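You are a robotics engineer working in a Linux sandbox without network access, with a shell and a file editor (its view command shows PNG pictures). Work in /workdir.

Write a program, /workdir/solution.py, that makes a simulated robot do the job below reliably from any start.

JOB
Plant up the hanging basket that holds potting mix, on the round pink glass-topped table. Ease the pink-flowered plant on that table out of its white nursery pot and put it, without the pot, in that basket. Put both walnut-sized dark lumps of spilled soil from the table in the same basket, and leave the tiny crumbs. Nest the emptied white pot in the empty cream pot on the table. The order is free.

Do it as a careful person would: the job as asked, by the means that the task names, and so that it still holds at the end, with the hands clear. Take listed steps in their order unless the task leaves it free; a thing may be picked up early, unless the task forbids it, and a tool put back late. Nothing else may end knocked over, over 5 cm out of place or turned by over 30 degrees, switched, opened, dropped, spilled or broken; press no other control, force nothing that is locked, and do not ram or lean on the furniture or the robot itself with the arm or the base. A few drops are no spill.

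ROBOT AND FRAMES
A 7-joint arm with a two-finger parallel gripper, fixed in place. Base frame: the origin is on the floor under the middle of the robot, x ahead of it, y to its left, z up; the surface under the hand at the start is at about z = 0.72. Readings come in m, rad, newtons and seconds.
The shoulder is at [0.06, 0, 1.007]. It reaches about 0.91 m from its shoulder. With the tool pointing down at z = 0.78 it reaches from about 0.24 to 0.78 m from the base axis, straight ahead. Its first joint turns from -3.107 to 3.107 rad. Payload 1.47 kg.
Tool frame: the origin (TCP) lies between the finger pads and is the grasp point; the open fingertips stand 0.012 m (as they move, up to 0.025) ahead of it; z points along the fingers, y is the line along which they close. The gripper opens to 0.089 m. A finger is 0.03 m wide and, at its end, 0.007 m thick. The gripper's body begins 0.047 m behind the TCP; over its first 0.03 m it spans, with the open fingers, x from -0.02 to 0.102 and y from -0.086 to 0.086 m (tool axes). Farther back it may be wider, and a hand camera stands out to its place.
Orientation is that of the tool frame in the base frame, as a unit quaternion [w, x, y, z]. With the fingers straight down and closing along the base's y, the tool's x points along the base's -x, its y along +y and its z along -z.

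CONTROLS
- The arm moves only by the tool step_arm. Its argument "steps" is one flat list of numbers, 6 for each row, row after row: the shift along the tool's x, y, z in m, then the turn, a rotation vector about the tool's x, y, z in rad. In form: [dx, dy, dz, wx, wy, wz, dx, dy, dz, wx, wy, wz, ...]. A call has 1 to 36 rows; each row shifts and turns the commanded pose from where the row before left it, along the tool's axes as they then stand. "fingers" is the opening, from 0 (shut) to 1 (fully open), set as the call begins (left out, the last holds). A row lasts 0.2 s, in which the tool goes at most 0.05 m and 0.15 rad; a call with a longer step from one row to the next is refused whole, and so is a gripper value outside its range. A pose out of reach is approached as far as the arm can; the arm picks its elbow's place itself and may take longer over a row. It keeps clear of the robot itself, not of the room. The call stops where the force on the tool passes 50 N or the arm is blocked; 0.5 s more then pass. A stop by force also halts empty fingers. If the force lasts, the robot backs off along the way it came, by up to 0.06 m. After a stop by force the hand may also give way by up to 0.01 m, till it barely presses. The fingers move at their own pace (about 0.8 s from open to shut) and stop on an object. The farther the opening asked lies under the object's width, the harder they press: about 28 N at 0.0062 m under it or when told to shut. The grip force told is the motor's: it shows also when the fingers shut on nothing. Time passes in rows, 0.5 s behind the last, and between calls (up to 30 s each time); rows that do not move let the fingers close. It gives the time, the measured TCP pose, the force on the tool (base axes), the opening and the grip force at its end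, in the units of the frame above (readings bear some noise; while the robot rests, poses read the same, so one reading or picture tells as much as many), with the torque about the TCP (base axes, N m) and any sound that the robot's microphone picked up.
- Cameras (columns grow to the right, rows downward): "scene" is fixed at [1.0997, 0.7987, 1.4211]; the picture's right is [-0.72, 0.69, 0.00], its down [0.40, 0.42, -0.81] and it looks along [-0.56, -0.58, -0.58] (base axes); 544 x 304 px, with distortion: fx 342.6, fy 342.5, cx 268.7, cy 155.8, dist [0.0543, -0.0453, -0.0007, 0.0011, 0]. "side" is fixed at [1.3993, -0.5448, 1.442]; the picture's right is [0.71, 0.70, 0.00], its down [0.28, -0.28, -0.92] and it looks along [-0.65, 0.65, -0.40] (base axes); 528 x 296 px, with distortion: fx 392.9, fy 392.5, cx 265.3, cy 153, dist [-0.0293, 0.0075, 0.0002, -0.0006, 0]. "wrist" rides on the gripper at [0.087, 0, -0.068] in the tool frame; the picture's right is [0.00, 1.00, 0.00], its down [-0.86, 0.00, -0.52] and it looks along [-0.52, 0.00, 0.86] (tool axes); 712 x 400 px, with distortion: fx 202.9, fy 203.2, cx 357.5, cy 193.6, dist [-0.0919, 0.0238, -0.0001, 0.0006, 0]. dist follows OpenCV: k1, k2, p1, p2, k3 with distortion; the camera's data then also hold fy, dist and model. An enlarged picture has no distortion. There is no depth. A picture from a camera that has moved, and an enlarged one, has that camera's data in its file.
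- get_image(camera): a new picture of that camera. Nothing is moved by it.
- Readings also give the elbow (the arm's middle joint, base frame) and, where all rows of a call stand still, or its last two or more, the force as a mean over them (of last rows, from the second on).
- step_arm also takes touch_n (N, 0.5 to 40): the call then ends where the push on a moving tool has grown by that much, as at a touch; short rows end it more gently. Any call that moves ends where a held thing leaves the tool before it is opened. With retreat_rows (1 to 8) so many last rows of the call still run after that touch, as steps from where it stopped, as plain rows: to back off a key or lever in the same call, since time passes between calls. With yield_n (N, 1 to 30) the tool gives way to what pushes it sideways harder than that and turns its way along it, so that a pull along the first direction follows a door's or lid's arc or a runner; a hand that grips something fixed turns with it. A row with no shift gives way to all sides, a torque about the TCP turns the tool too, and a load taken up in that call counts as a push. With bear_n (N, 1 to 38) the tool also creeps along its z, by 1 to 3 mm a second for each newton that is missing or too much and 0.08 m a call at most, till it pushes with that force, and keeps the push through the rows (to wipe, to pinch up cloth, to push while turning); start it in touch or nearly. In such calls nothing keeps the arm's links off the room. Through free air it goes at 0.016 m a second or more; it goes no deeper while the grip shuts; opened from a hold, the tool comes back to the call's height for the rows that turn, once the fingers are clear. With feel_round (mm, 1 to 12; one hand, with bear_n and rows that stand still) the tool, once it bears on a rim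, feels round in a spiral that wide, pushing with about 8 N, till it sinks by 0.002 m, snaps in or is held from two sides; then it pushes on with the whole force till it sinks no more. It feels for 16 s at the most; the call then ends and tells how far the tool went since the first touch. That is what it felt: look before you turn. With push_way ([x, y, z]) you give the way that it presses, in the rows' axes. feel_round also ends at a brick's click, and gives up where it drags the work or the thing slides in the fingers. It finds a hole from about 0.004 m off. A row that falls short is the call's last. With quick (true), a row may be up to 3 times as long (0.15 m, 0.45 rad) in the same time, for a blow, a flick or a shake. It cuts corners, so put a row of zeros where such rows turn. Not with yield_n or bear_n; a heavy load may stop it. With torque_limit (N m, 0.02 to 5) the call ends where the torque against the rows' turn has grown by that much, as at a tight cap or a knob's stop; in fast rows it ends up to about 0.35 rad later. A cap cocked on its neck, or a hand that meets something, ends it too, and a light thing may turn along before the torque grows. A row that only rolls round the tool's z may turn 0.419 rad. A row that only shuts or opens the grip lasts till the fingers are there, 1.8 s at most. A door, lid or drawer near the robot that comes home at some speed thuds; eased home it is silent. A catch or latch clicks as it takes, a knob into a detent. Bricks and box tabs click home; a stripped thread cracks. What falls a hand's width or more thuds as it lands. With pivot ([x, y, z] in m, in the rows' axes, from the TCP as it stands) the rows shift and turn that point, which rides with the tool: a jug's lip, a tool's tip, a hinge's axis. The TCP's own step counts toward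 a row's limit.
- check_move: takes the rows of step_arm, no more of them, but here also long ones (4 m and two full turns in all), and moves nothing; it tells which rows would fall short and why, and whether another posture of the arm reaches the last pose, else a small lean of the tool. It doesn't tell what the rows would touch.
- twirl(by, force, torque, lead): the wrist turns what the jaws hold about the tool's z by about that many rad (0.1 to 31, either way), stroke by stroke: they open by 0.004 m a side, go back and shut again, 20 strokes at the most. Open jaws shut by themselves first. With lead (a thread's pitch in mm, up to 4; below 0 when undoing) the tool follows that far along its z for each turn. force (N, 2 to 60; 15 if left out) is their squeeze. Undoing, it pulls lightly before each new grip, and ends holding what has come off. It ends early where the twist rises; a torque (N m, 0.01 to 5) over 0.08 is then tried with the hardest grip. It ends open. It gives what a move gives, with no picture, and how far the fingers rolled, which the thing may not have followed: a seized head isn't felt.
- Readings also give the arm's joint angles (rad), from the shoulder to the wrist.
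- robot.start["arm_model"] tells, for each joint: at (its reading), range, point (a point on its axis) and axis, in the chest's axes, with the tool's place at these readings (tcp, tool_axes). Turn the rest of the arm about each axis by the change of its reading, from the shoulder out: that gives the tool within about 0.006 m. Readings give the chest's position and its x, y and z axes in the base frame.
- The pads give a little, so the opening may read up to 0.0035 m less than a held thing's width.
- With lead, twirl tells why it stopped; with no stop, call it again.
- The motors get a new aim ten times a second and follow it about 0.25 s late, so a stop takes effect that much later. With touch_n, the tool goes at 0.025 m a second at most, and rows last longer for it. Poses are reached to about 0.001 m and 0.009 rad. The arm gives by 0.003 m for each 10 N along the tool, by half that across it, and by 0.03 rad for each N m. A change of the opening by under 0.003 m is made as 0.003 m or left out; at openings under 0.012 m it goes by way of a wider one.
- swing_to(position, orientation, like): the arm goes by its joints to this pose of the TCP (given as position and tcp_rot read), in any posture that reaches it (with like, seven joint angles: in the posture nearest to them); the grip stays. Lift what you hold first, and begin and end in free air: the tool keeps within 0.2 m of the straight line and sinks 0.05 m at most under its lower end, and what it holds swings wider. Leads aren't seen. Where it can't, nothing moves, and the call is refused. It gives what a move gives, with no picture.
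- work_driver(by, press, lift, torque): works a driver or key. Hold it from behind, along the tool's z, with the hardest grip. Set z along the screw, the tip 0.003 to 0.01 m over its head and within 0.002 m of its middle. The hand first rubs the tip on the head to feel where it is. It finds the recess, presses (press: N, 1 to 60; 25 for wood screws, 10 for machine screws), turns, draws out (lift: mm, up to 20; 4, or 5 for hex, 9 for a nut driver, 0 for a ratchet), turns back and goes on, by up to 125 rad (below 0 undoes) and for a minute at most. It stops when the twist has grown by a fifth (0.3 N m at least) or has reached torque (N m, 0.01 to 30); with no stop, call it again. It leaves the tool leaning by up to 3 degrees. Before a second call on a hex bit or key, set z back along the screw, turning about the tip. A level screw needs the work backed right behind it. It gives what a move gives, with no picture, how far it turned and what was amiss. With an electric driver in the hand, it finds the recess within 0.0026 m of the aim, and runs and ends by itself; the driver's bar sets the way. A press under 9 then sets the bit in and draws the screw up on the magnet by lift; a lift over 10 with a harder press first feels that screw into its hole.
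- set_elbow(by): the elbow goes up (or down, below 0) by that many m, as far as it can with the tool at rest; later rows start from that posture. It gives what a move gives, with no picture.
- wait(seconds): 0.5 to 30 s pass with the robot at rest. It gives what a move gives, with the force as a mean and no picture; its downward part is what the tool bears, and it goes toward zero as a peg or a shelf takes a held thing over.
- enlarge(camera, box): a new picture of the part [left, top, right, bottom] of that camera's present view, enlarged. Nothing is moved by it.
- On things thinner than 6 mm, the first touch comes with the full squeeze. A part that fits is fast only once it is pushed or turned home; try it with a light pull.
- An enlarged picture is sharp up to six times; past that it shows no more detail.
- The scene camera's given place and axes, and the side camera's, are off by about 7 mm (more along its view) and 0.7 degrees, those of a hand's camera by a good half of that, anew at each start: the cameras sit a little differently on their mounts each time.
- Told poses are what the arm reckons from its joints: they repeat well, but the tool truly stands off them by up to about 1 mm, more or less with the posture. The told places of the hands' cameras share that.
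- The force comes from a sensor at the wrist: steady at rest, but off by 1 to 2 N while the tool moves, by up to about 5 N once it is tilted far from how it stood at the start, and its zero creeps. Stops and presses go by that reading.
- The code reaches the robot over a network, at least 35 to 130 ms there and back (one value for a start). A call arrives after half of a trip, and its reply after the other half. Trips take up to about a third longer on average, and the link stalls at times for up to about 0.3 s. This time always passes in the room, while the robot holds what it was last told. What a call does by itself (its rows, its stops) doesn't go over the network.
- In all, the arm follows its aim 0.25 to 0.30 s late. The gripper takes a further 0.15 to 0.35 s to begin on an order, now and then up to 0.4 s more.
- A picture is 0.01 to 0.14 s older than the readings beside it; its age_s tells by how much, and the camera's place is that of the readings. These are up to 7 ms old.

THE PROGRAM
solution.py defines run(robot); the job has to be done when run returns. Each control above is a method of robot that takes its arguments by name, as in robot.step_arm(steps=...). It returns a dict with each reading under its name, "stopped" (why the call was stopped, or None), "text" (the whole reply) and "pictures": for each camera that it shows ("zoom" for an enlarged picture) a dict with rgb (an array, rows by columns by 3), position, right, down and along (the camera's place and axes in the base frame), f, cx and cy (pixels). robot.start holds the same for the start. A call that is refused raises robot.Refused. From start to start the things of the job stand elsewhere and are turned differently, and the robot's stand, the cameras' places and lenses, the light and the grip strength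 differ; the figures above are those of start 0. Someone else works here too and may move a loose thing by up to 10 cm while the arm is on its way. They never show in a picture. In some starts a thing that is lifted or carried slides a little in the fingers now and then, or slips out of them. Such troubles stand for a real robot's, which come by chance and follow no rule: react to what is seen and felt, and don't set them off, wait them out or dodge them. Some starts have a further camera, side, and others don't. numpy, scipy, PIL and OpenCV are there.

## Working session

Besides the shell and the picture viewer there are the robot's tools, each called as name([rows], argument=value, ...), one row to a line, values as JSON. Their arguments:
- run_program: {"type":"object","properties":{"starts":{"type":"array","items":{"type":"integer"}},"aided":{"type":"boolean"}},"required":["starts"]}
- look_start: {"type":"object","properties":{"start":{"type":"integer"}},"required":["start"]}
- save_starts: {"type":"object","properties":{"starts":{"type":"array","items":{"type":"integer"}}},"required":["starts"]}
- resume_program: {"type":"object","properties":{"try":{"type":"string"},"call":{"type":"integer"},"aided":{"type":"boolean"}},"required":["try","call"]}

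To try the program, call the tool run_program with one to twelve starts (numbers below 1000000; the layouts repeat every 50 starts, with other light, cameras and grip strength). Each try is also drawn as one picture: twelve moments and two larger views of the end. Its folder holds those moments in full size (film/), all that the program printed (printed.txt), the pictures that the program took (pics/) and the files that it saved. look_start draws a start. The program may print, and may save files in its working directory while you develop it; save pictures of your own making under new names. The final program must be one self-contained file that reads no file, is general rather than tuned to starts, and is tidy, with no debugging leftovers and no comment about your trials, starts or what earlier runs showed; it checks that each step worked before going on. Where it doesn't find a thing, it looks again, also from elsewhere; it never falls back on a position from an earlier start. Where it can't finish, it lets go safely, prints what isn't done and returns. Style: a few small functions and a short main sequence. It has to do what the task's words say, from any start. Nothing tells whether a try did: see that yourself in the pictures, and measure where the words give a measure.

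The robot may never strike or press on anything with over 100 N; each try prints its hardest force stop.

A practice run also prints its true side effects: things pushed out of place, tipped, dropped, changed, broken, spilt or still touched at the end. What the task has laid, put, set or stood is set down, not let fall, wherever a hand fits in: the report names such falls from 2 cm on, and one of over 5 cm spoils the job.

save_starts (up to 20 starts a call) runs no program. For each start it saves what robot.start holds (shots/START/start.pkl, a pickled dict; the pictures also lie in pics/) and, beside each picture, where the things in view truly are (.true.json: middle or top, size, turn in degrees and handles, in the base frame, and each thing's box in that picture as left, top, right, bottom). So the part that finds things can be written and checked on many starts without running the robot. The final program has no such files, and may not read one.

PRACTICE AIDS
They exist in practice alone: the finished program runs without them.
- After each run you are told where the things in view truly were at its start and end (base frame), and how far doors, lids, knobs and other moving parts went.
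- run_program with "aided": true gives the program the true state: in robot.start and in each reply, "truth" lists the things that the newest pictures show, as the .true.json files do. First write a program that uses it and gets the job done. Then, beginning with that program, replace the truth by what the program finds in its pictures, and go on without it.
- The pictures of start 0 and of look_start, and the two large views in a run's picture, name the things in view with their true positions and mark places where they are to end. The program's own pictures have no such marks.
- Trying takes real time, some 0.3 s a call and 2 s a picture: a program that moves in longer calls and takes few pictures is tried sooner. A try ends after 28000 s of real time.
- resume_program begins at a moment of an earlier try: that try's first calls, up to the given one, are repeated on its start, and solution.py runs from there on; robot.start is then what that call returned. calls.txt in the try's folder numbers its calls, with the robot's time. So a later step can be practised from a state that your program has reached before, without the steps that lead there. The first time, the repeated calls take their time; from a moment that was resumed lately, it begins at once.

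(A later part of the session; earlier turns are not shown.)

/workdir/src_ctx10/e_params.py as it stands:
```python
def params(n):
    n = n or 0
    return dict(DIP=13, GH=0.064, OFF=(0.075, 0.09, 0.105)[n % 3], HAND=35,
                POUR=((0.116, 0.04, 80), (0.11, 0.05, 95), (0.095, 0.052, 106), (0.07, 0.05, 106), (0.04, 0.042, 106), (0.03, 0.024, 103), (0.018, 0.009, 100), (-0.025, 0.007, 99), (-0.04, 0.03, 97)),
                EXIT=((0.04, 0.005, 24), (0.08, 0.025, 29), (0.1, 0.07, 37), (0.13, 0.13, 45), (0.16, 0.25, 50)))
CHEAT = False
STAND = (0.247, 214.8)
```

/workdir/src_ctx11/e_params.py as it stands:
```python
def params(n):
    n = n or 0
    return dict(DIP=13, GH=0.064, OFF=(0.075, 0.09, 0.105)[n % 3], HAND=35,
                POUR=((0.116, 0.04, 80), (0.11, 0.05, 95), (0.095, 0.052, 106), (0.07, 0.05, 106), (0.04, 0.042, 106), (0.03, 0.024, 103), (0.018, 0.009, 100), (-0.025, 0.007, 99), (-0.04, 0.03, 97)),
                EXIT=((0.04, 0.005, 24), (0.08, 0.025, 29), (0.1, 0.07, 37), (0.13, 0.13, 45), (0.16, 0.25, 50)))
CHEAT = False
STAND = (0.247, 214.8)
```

```bash
cd /workdir && cat src/e_params.py src/d_debug.py; cat b.sh sum.sh f.sh
```

```text
def params(n):
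    n = n or 0
    return dict(DIP=13, GH=0.064, OFF=(0.11, 0.1, 0.105)[n % 3], HAND=35,
                POUR=((0.116, 0.04, 80), (0.11, 0.05, 95), (0.095, 0.052, 106), (0.07, 0.05, 106), (0.04, 0.042, 106), (0.03, 0.024, 103), (0.018, 0.009, 100), (-0.025, 0.007, 99), (-0.04, 0.03, 97)),
                EXIT=((0.04, 0.005, 24), (0.08, 0.025, 29), (0.1, 0.07, 37), (0.13, 0.13, 45), (0.16, 0.25, 50)))
CHEAT = False
STAND = (0.247, 214.8)


LOG = open('log.txt', 'w')
np.set_printoptions(precision=3, suppress=True, linewidth=200)
def log(*a): print(*a, file=LOG, flush=True)
SHORT = {'pink calibrachoa plant': 'pl', 'pink calibrachoa nursery pot': 'pot', 'spare nursery pot': 'cr', 'planted hanging basket': 'bk', 'soil clod': 'cl', 'plant food jar': 'jar', 'plant label': 'lab'}
KEYS = {'stopped', 'text', 'time_s', 'position', 'tcp_rot', 'ft_force', 'wrist_torque', 'grip_width', 'finger_force', 'joint angles', 'elbow', 'chest position', 'chest axes', 'pictures', 'arm_model', 'truth', 'taken'}
class Spy:
    def __init__(s, robot):
        s.robot = robot; s.start = dict(robot.start); s.start.setdefault('arm_model', None); s.last = robot.start; s.Refused = robot.Refused; s.seen = {}; s.n = 0
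    def __getattr__(s, name):
        def call(**k):
            r = s.last = getattr(s.robot, name)(**k); s.n += 1; ch = []
            for t in r.get('truth', []):
                if t['name'] in SHORT:
                    key = SHORT[t['name']] + ('%d' % (t['size'][0] * 1000) if t['name'] == 'soil clod' else '')
                    v = np.r_[t['centre'], t['tilt'] / 1000, t['yaw'] / 3000]
                    if key not in s.seen or np.abs(v - s.seen[key]).max() > 0.0025:
                        s.seen[key] = v; ch.append('%s(%d %d %d t%d y%d)' % (key, *np.round(v[:3] * 1000), t['tilt'], t['yaw']))
            sh = [t for t in r.get('truth', []) if t['name'] == 'pink calibrachoa shoots']
            bent = sorted(int(t['now']) for t in sh if abs(t['now']) > 11)
            if bent: ch.append('sh%s' % bent)
            ch += ['%s=%s' % (k, str(r[k])[:60]) for k in r if k not in KEYS and not k.startswith('joints allow') and 'times' not in k and k != 'mean force' and not k.startswith('stopped')]
            if 'position' in r:
                log(s.n, '(%d %d %d)' % tuple(np.round(np.array(r['position']) * 1000)), 'F%.0f,%.0f,%.0f' % tuple(r['ft_force']), 'w%.1f/%.0f' % (r['grip_width'] * 1000, r['finger_force']), 'j %.1f %.1f %.1f' % tuple(np.array(r['joint angles'])[[0, 2, 6]]), (r['stopped'] or '')[8:44], *[r[k] for k in r if 'sound' in k], *ch)
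            elif ch: log(s.n, name, *ch)
            return r
        return call
import pickle, sys, builtins
TRUE = {}
def true_ball(T):
    pl = [t for t in T if t['name'] == 'pink calibrachoa plant']; sh = [t for t in T if t['name'] == 'pink calibrachoa shoots']
    if not pl or len(sh) < 4: return None
    c = np.array(pl[0]['centre']); ax = [np.array(t['axis']) for t in sh]
    A = unit(max((np.cross(x, y) for x in ax for y in ax), key=np.linalg.norm)); A *= np.sign(A @ (np.array(sh[0]['pivot']) - c))
    t = min(sh, key=lambda t: (np.array(t['centre']) - c) @ A); d = np.array(t['pivot']) - c
    e = unit(np.cross(t['axis'], A)); br = turn(A, 20) @ (e * np.sign(e @ d)); top = unit(UP - A * A[2] + 1e-9)
    return c, A, np.degrees(np.arctan2(br @ np.cross(top, A), br @ top))
def mm(v): return '(%s)' % ' '.join('%.0f' % (x * 1000) for x in v)
def instrument():
    view = Job.view
    def view2(job):
        v = view(job); r = job.robot.last; job.count = getattr(job, 'count', 0) + 1; T = r.get('truth', [])
        for n in {t['name'] for t in T}: TRUE[n] = [t for t in T if t['name'] == n]
        if true_ball(T): TRUE['ball'] = true_ball(T)
        who = sys._getframe(1).f_code.co_name
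        if who == 'look': who = getattr(sys._getframe(1).f_locals['see'], '__name__', 'x').strip('<>')
        pickle.dump(dict(tag=who, pic=r['pictures']['wrist'], truth=T, p=job.arm.p, R=job.arm.R, width=job.arm.width, table=job.table, basket=job.basket, pots=dict(job.pots), plant=job.plant), open('snap%02d_%s.pkl' % (job.count, who), 'wb'))
        return v
    Job.view = view2
    def err(name, p): return mm(min((p[:2] - t['centre'][:2] for t in TRUE[name]), key=np.linalg.norm)) if name in TRUE else mm(p)
    POTS = dict(white='pink calibrachoa nursery pot', cream='spare nursery pot')
    shares = []
    for fn in ('find_upright', 'find_lying', 'find_table'):
        def wrap(f):
            def g(*a, **k):
                r = f(*a, **k); shares.append('%.2f' % r[-1]); return r
            return g
        globals()[fn] = wrap(globals()[fn])
    def told(name, text):
        f = getattr(Job, name)
        def g(job, *a, **k):
            r = f(job, *a, **k)
            try: t = text(job, *a)
            except Exception as e: t = ''
            log('SEE', name[4:], 'ok' if r else 'NO', t, *shares); shares.clear(); return r
        g.__name__ = name; setattr(Job, name, g)
    told('see_table', lambda j, v: 'T' + mm(j.table[:2]) + ' B' + err('planted hanging basket', j.basket) + ' ahead %.0f' % j.ahead)
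    told('see_pot', lambda j, v, n, *a: n + err(POTS[n], j.pots[n]))
    told('see_clods', lambda j, v: ' '.join(err('soil clod', c) for c in j.clods))
    def ball(j, v):
        f, ax = j.plant
        if 'ball' not in TRUE: return mm(f) + ' az %.0f branch %.0f' % (azimuth_of(ax[:, 2]), j.branch)
        c, A, b = TRUE['ball']; t = mm(f + 0.0525 * ax[:, 2] - c) + ' daz %.0f tilt %.0f branch %.0f/%.0f' % (wrapped(azimuth_of(ax[:, 2]) - azimuth_of(A)), np.degrees(np.arccos(A[2])), j.branch, b)
        if CHEAT: j.branch = b
        return t
    told('see_pots', lambda j, v: ('FALLEN ' if j.fallen else '') + err(POTS['white'], j.pots['white']))
    told('see_ball', ball); told('see_planted', lambda j, v: '')
    for fn in PHASES:
        def wrap(f, fn=fn):
            def g(*a, **k):
                log('PHASE', fn); return f(*a, **k)
            g.__name__ = fn; return g
        if fn in globals(): globals()[fn] = wrap(globals()[fn])
    cw = clod_outline
    def cw2(v, c):
        e, a = cw(v, c); t = min(TRUE.get('soil clod', [dict(centre=c, yaw=0, size=[0], tilt=0)]), key=lambda t: apart(t['centre'], c))
        pickle.dump(dict(zoom=SPY.last['pictures']['zoom'], clod=c, truth=t), open('zoom%03d.pkl' % SPY.n, 'wb'))
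        log('SEE cl%.0f %.0fx%.0f a%.0f%s' % (t['size'][0] * 1000, *(1000 * e), wrapped(2 * (a - t['yaw'])) / 2, ' t%d' % t['tilt'] if t['tilt'] > 9 else '')); return e, a
    globals()['clod_outline'] = cw2
    bw = best_way
    def bw2(arm, ways, width, obstacles, *a):
        poses = bw(arm, ways, width, obstacles, *a); g = clearance(poses, width, obstacles)
        log('SEE' if g < 0.005 else 'way', 'gap %.0f' % (g * 1000), sys._getframe(1).f_code.co_name); return poses
    globals()['best_way'] = bw2
    grip = Arm.grip
    def grip2(arm, w):
        grip(arm, w); who = sys._getframe(1).f_code.co_name
        if who in ('close_on_clod', 'grasp_ball') and (arm.squeeze > 0.7 or SPY.last['stopped']): log('SEE g%.1f:%.1f/%.0f%s' % (w * 1000, arm.width * 1000, arm.squeeze, 'L' if SPY.last['stopped'] else ''))
    Arm.grip = grip2
PHASES = ('grasp_clod', 'carry_clod', 'grasp_potted', 'pour', 'stand_pot', 'right_pot', 'pinch_pot', 'grasp_ball', 'bed_in', 'stand_clear', 'pick_up_fallen')
def print(*a, **k):
    if k: return builtins.print(*a, **k)
    log('PRINT', *a)
def run(robot):
    global NO
    NO = STARTS.get((round(robot.start['position'][0], 3), round(robot.start['position'][1], 3)))
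    globals().update(params(NO)); log('START', NO, list(robot.start['pictures'])); instrument()
    global SPY; SPY = Spy(robot)
    try: globals().get('probe', main)(SPY)
    except Exception as e:
        import traceback; log('EXC', traceback.format_exc()[-700:]); builtins.print('EXC', repr(e)[:90])
    if 'ball' in TRUE: log('END tilt %.0f' % np.degrees(np.arccos(TRUE['ball'][1][2])), np.round(TRUE['ball'][1], 2))
STARTS= {(0.338, 0.413): 0, (0.377, 0.272): 1, (0.359, -0.105): 2, (0.373, 0.01): 3, (0.213, 0.411): 4, (0.387, 0.055): 5, (0.391, -0.043): 6, (0.364, 0.018): 7, (0.366, 0.139): 8, (0.294, 0.126): 9, (0.291, 0.36): 10, (0.336, 0.415): 11, (0.44, 0.185): 12, (0.335, 0.143): 13, (0.417, 0.25): 14, (0.354, -0.101): 15, (0.39, -0.028): 16, (0.38, -0.043): 17, (0.361, 0.152): 18, (0.383, -0.08): 19, (0.397, 0.253): 20, (0.303, 0.103): 21, (0.381, 0.075): 22, (0.313, 0.215): 23, (0.185, 0.307): 24, (0.374, 0.273): 25, (0.394, 0.033): 26, (0.346, 0.406): 27, (0.251, 0.441): 28, (0.388, 0.005): 29, (0.368, 0.31): 30, (0.188, 0.413): 31, (0.352, 0.267): 32, (0.377, 0.105): 33, (0.377, 0.378): 34, (0.383, -0.083): 35, (0.216, 0.423): 36, (0.12, 0.447): 37, (0.384, 0.079): 38, (0.372, 0.121): 39, (0.22, 0.411): 40, (0.474, 0.246): 41, (0.249, 0.333): 42, (0.438, 0.176): 43, (0.344, 0.246): 44, (0.356, 0.398): 45, (0.409, 0.051): 46, (0.383, -0.021): 47, (0.36, 0.155): 48, (0.372, 0.275): 49}
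ST0={'arm_model': {'at': [0.97564, 0.08762, 0.00279, 1.50901, -0.00105, 1.54601, -2.16386], 'range': [[-3.05433, 3.05433], [-2.02458, 2.05949], [-3.05433, 3.05433], [-0.05236, 3.15905], [-3.05433, 3.05433], [-1.65806, 3.10669], [-3.05433, 3.05433]], 'point': [[0.06, 0.0, 0.0], [0.06, 0.0, 0.0], [0.0744, 0.0212, 0.2919], [0.1036, 0.0646, 0.2873], [0.2959, 0.3503, 0.3559], [0.2959, 0.3503, 0.3559], [0.3383, 0.4132, 0.2589]], 'axis': [[0.0, 0.0, 1.0], [-0.8281, 0.5606, 0.0], [0.049, 0.0724, 0.9962], [-0.8296, 0.5583, 0.0002], [0.5582, 0.8293, -0.0258], [-0.8296, 0.5583, -0.0008], [0.0002, -0.0012, -1.0]], 'slides': [False, False, False, False, False, False, False], 'tcp': [0.3383, 0.413, 0.1091], 'tool_axes': [[-1.0, -0.0006, -0.0002], [-0.0006, 1.0, -0.0012], [0.0002, -0.0012, -1.0]]}, 'chest position': [-0.0001, -0.0, 1.0069], 'position': [0.3382, 0.4131, 1.116], 'tcp_rot': [0.0, -0.001, 1.0, -0.001]}

_K = Kinematics
def Kinematics(start): return _K(start if start['time_s'] == 0 else ST0)
#!/bin/bash
cd /workdir/src; cat "$@" > ../solution.py; python3 -m pyflakes ../solution.py 2>/dev/null | head; python3 -c "import ast;ast.parse(open('/workdir/solution.py').read())"
#!/bin/bash
# sum.sh RUNPREFIX : one block per start
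for d in $(ls -dv /workdir/runs/$1*); do echo -n "${d##*_start}: "; grep -h "^\(${2:-SEE\|PRINT\|EXC\|END}\)" $d/log.txt | grep -v "^SEE \(pot ok\|table ok\|clods\)" | sed 's/^SEE //; s/ ok / /; s/^pot //; s/^PRINT [a-z_]*: /!/' | cut -c1-110 | paste -sd'|' ; done
f () { sed -n "/$2/,/$3/p" runs/$1/log.txt | grep -v "^SEE \(pot\|clods\)\|^[0-9]* get_image$" | sed 's/ in row [0-9]*: the force on the tool cha.\?/ TOUCH/; s/ in row \([0-9]*\): the held thing left the t[o]*/ LEFT\1/; s/ j -\?[0-9.]* -\?[0-9.]* -\?[0-9.]*//' | cut -c1-${5:-120} | head -${4:-40}; }
```

```bash
cd /workdir && cp -r src src_ctx12; for s in 38 41 39; do echo "== $s"; sed -n '/PHASE bed_in/,/SEE planted\|stand_clear/p' runs/104_start$s/log.txt | cut -c1-150 | head -30; done; cat tk.py; cat tilt.py
```

```text
== 38
PHASE bed_in
193 (408 166 877) F-1,2,-8 w84.8/16 j -0.2 0.1 0.5  pl(407 166 858 t11 y-57) sh[-18]
194 (408 167 969) F-1,2,-7 w84.8/16 j -0.2 0.0 0.7  pl(408 166 950 t13 y-55) sh[-17]
195 (710 555 968) F-1,2,-8 w84.8/16 j 0.5 0.2 1.4  pl(710 554 949 t14 y-55) sh[-16]
196 (712 562 914) F-1,2,-7 w84.8/16 j 0.6 0.1 1.5  pl(711 559 895 t22 y-53) sh[-16]
197 (712 562 913) F-2,2,-7 w84.8/16 j 0.6 0.1 1.5  sh[-16]
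198 (712 561 877) F-1,1,-6 w84.8/16 j 0.6 0.1 1.5 in row 11: the force on the tool cha pl(710 555 860 t28 y-52) sh[-12]
199 (712 561 878) F-1,2,-6 w84.8/16 j 0.6 0.1 1.5  sh[-12]
200 (712 561 872) F-1,1,-4 w84.8/16 j 0.6 0.1 1.5 in row 4: the force on the tool chan pl(709 553 855 t30 y-52) sh[-14]
201 (712 561 872) F-1,1,-5 w84.8/16 j 0.6 0.1 1.5  sh[-14]
202 (712 563 867) F-1,2,-4 w84.0/15 j 0.4 0.5 1.6  pl(708 554 851 t31 y-55) sh[-19]
203 (712 563 862) F-1,2,-3 w84.0/16 j 0.4 0.7 1.6  pl(708 553 847 t33 y-54) sh[-24]
204 (712 562 858) F-1,3,-1 w84.0/16 j 0.4 0.7 1.6  pl(708 551 844 t33 y-54) cl41(600 478 792 t28 y149) sh[-27]
205 (712 561 854) F-1,1,1 w84.0/16 j 0.4 0.7 1.5  pl(708 550 841 t34 y-53) sh[-31] the forearm leant on something, up to 7 N=
206 (710 563 859) F-3,1,-4 w84.0/16 j 0.4 0.7 1.5 in row 3: the arm was blocked; the c pl(707 552 845 t32 y-49) sh[-25] the forearm leant on something
PRINT plant_up: stopped in row 3: the arm was blocked; the commanded pose is now the measured one
PHASE stand_clear
== 41
PHASE bed_in
173 (449 122 877) F-2,-1,-4 w83.5/19 j -0.4 0.1 0.5  pl(449 127 856 t4 y-54) sh[-15, -12]
174 (449 122 969) F-1,-1,-4 w83.5/18 j -0.4 0.1 0.7  pl(450 126 949 t4 y-62) sh[-15, -11]
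175 (743 517 970) F-1,-1,-4 w83.5/19 j 0.4 0.3 1.4  pl(745 522 949 t4 y-62) sh[-15, -11]
176 (744 527 914) F-1,-1,-4 w83.5/19 j 0.5 0.1 1.6  pl(745 530 893 t12 y-62) sh[-15, -11]
177 (744 528 913) F-1,-1,-4 w83.5/18 j 0.5 0.1 1.6  sh[-15, -11]
178 (745 528 895) F-1,-1,-2 w83.5/19 j 0.5 0.2 1.5 in row 7: the force on the tool chan pl(746 530 874 t12 y-62) sh[-15, -11]
179 (744 528 895) F-1,-1,-2 w83.5/19 j 0.5 0.2 1.5  sh[-15, -11]
180 (745 527 890) F-1,-1,-0 w83.5/18 j 0.5 0.2 1.5 in row 4: the force on the tool chan pl(745 529 869 t13 y-62) sh[-14, -11]
181 (745 527 890) F-1,-1,-1 w83.5/18 j 0.5 0.2 1.5  sh[-14, -11]
182 (744 527 885) F-1,-1,-1 w83.5/16 j 0.3 0.8 1.8  pl(744 526 864 t18 y-61) sh[-11]
183 (744 528 881) F0,-1,-1 w83.5/16 j 0.2 0.9 1.9  pl(744 527 861 t18 y-61) sh[-12]
184 (744 525 876) F-0,-1,1 w83.5/16 j 0.2 1.0 1.9  pl(744 525 855 t17 y-61) sh[-16] the forearm leant on something, up to 10 N=
185 (746 526 879) F0,-2,-2 w83.5/16 j 0.2 1.0 1.9 in row 8: the arm was blocked (forea pl(745 522 861 t23 y-64) bk(715 405 798 t0 y-42) cl49(643 446 8
PRINT plant_up: stopped in row 8: the arm was blocked (forearm on something outside); the commanded pose is now the measured one
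PHASE stand_clear
== 39
PHASE bed_in
174 (386 122 878) F0,0,-3 w84.2/16 j -0.3 0.0 0.4  pl(386 125 859 t12 y-57) sh[-15]
175 (386 123 968) F1,1,-3 w84.2/16 j -0.3 -0.0 0.7  pl(386 125 950 t13 y-56) sh[-14]
176 (672 525 970) F1,0,-3 w84.2/15 j 0.4 0.3 1.1  pl(672 527 952 t14 y-56) sh[-14]
177 (672 534 914) F1,0,-3 w84.2/16 j 0.5 0.3 1.3  pl(672 533 895 t21 y-55) sh[-14]
178 (672 534 913) F1,1,-3 w84.2/16 j 0.5 0.3 1.3  sh[-14]
179 (672 534 889) F1,0,-2 w84.2/16 j 0.5 0.3 1.2 in row 8: the force on the tool chan pl(671 532 871 t24 y-54) sh[-12]
180 (672 534 889) F0,0,-2 w84.2/16 j 0.5 0.3 1.2  sh[-12]
181 (672 533 877) F1,0,-0 w83.9/16 j 0.5 0.3 1.2 in row 6: the force on the tool chan pl(670 529 860 t28 y-53)
182 (672 533 877) F1,0,-1 w83.9/15 j 0.5 0.3 1.2 
183 (673 533 874) F1,-3,3 w83.9/15 j 0.5 0.3 1.2  pl(672 529 857 t27 y-55) sh[-13]
184 (672 534 868) F2,-3,4 w83.1/16 j 0.4 0.3 1.2  pl(670 528 854 t26 y-56) sh[-16]
185 (673 534 864) F1,-3,6 w82.7/15 j 0.4 0.3 1.1  pl(671 527 851 t25 y-57) sh[-18]
186 (672 533 859) F1,-3,7 w82.7/16 j 0.4 0.4 1.1  pl(669 526 846 t24 y-56) sh[-21]
187 (670 532 857) F1,0,6 w82.7/16 j 0.4 0.4 1.0  cl41(562 390 818 t38 y-109) sh[-23]
188 (671 529 854) F1,2,6 w82.7/16 j 0.3 0.5 0.9  pl(668 522 843 t24 y-57) sh[-23]
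189 (670 530 856) F1,0,1 w88.9/0 j 0.3 0.5 0.9  pl(669 521 848 t21 y-57) sh[-14]
190 (662 487 851) F1,1,1 w88.9/0 j 0.3 0.4 1.0  pl(671 517 848 t19 y-57) cl49(557 446 812 t17 y-20)
191 (650 452 879) F0,0,1 w88.9/0 j 0.3 0.4 1.1  cl49(557 446 812 t20 y-18) cl41(564 389 817 t35 y-110)
192 (646 433 924) F1,-0,0 w88.9/0 j 0.3 0.2 1.4 
193 (637 404 984) F1,1,0 w88.9/0 j 0.4 0.1 1.7 
194 (631 374 1104) F1,0,0 w88.9/0 j 0.4 0.0 2.0 
195 (595 285 1069) F1,0,0 w88.9/0 j 0.5 -0.0 1.6  cl49(558 445 811 t23 y-16)
196 (595 286 1071) F0,-0,0 w88.9/0 j 0.5 -0.0 1.6 
197 (595 286 1070) F-0,-0,0 w88.9/0 j 0.5 -0.0 1.6 
199 (501 430 1070) F0,-0,0 w88.9/0 j 0.7 0.1 -1.5  pl(672 514 846 t18 y-57) cl49(558 445 811 t26 y-14)
200 (501 430 1070) F0,-0,0 w88.9/0 j 0.7 0.1 -1.5 
201 (501 430 1070) F0,-0,0 w88.9/0 j 0.7 0.1 -1.5 
SEE planted ok  0.83 0.40
from vt import *
import sys
exec(open('/workdir/src/c_task.py').read()+open('/workdir/src/e_params.py').read()); globals().update(params(0))
class FA:
    squeeze=20; width=0.085; aim=0.078; force=np.zeros(3)
    def __init__(s,K): s.kinematics=K; s.rec=[]; s.q=None; s.p=None; s.R=None
    def to(s,p,R,fresh=False):
        K=s.kinematics
        if fresh or s.q is None: s.q,e=K.posture(p,R)
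        else:
            for t in np.linspace(0,1,5)[1:]:
                Rm=Slerp([0,1],Rotation.from_matrix([s.R,R]))(t).as_matrix(); s.q,e=K.solve(s.q,s.p+t*(p-s.p),Rm,8)
        s.p,s.R=np.array(p),R; f=sys._getframe(2); f=f.f_back if f.f_code.co_name in('go','lower') else f
        s.rec.append((f.f_code.co_name,e,s.q.copy()))
    def travel(s,p,R,w): s.to(above(p),Arm.aloft(s,p,R),True); s.to(p,R)
    def follow(s,P,**k):
        for p,R in P: s.to(p,R)
    def go(s,p,R=None,**k): s.follow([(p,s.R if R is None else R)])
    def lower(s,z,f): s.go(at_height(s.p,z)); return False
    def grip(s,w): pass
    def holds(s): return True
    def rest(s): pass
    def load(s): s.n=getattr(s,'n',9)-3; return s.n
def make(n):
    L=layout(n); job=Job.__new__(Job); job.arm=FA(Kinematics(pickle.load(open('shots/%d/start.pkl'%n,'rb'))))
    job.table,job.basket=L['T'],L['B']; job.ahead=azimuth_of(L['B']-L['T']); job.lane=azimuth_of(L['B'])+42; job.pots=dict(white=L['P'],cream=L['C']); job.plant=(L['P'],np.eye(3)); job.clods=[]
    job.view=lambda:None; job.see_pot=lambda *a:True; job.find=lambda *a:True; return job
def report(job,tag):
    out={}
    for n,e,q in job.arm.rec: out.setdefault(n,[]).append(np.r_[e,q])
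    print(tag,*['%s e%.0f j4 %.2f|'%(n[:9],np.max(v,0)[0]*1e3,np.min(v,0)[4]) for n,v in out.items()])
def dry(n):
    job=make(n); unpot(job); job.plant=(job.spot(0.25,183)+0.03*UP,leaning(job.ahead+8,LYING)); job.branch=35
    globals()['Evidence']=lambda *a:None; globals()['find_lying']=lambda *a:(job.plant[0],0,1); job.hulls=lambda *a:0
    grasp_ball(job); bed_in(job); report(job,n)
if __name__=='__main__':
    seen=set()
    sl=slew_to_reach
    def slew_to_reach(*a): r=sl(*a); print(r,end=' '); return r
    for n in range(50):
        k=tuple(np.round(layout(n)['T'][:2],2))
        if k not in seen: seen.add(k); print(np.array(k),end=' '); dry(n)
import glob,re,sys
for d in sorted(sum((glob.glob('runs/%s*'%a) for a in sys.argv[1:]),[])):
    t=open(d+'/log.txt').read()
    if 'PHASE bed_in' not in t: continue
    L=t.split('PHASE bed_in')[-1].split('\n')[1:]; out=[]; tl=''; base=None
    for l in L:
        m=re.match(r'\d+ \((-?\d+) (-?\d+) (\d+)\) F(-?\d+),(-?\d+),(-?\d+) w([\d.]+)/(\d+)',l)
        if not m or int(m.group(3))>1000: break
        p=re.search(r'pl\((\d+) (\d+) (\d+) t(\d+)',l); s=re.search(r'sh\[(-\d+)',l); base=int(m.group(6)) if base is None else base
        if p: out.append('%s%s%s'%('|' if m.group(8)=='0' and '|' not in ''.join(out) else '',p.group(4),('@%s'%m.group(3) if 'force on the tool' in l else '')+('s%s'%s.group(1)[1:] if s and len(out) in(2,) else '')))
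        if m.group(8)!='0': last='z%s F%d s%s'%(m.group(3),int(m.group(6))-base,s.group(1)[1:] if s else '')
    print(d[5:].replace('_start',':'),' '.join(out),last,re.findall(r'END tilt.*',t)[0][9:],re.findall(r'branch \S+',t)[-1][7:])
```

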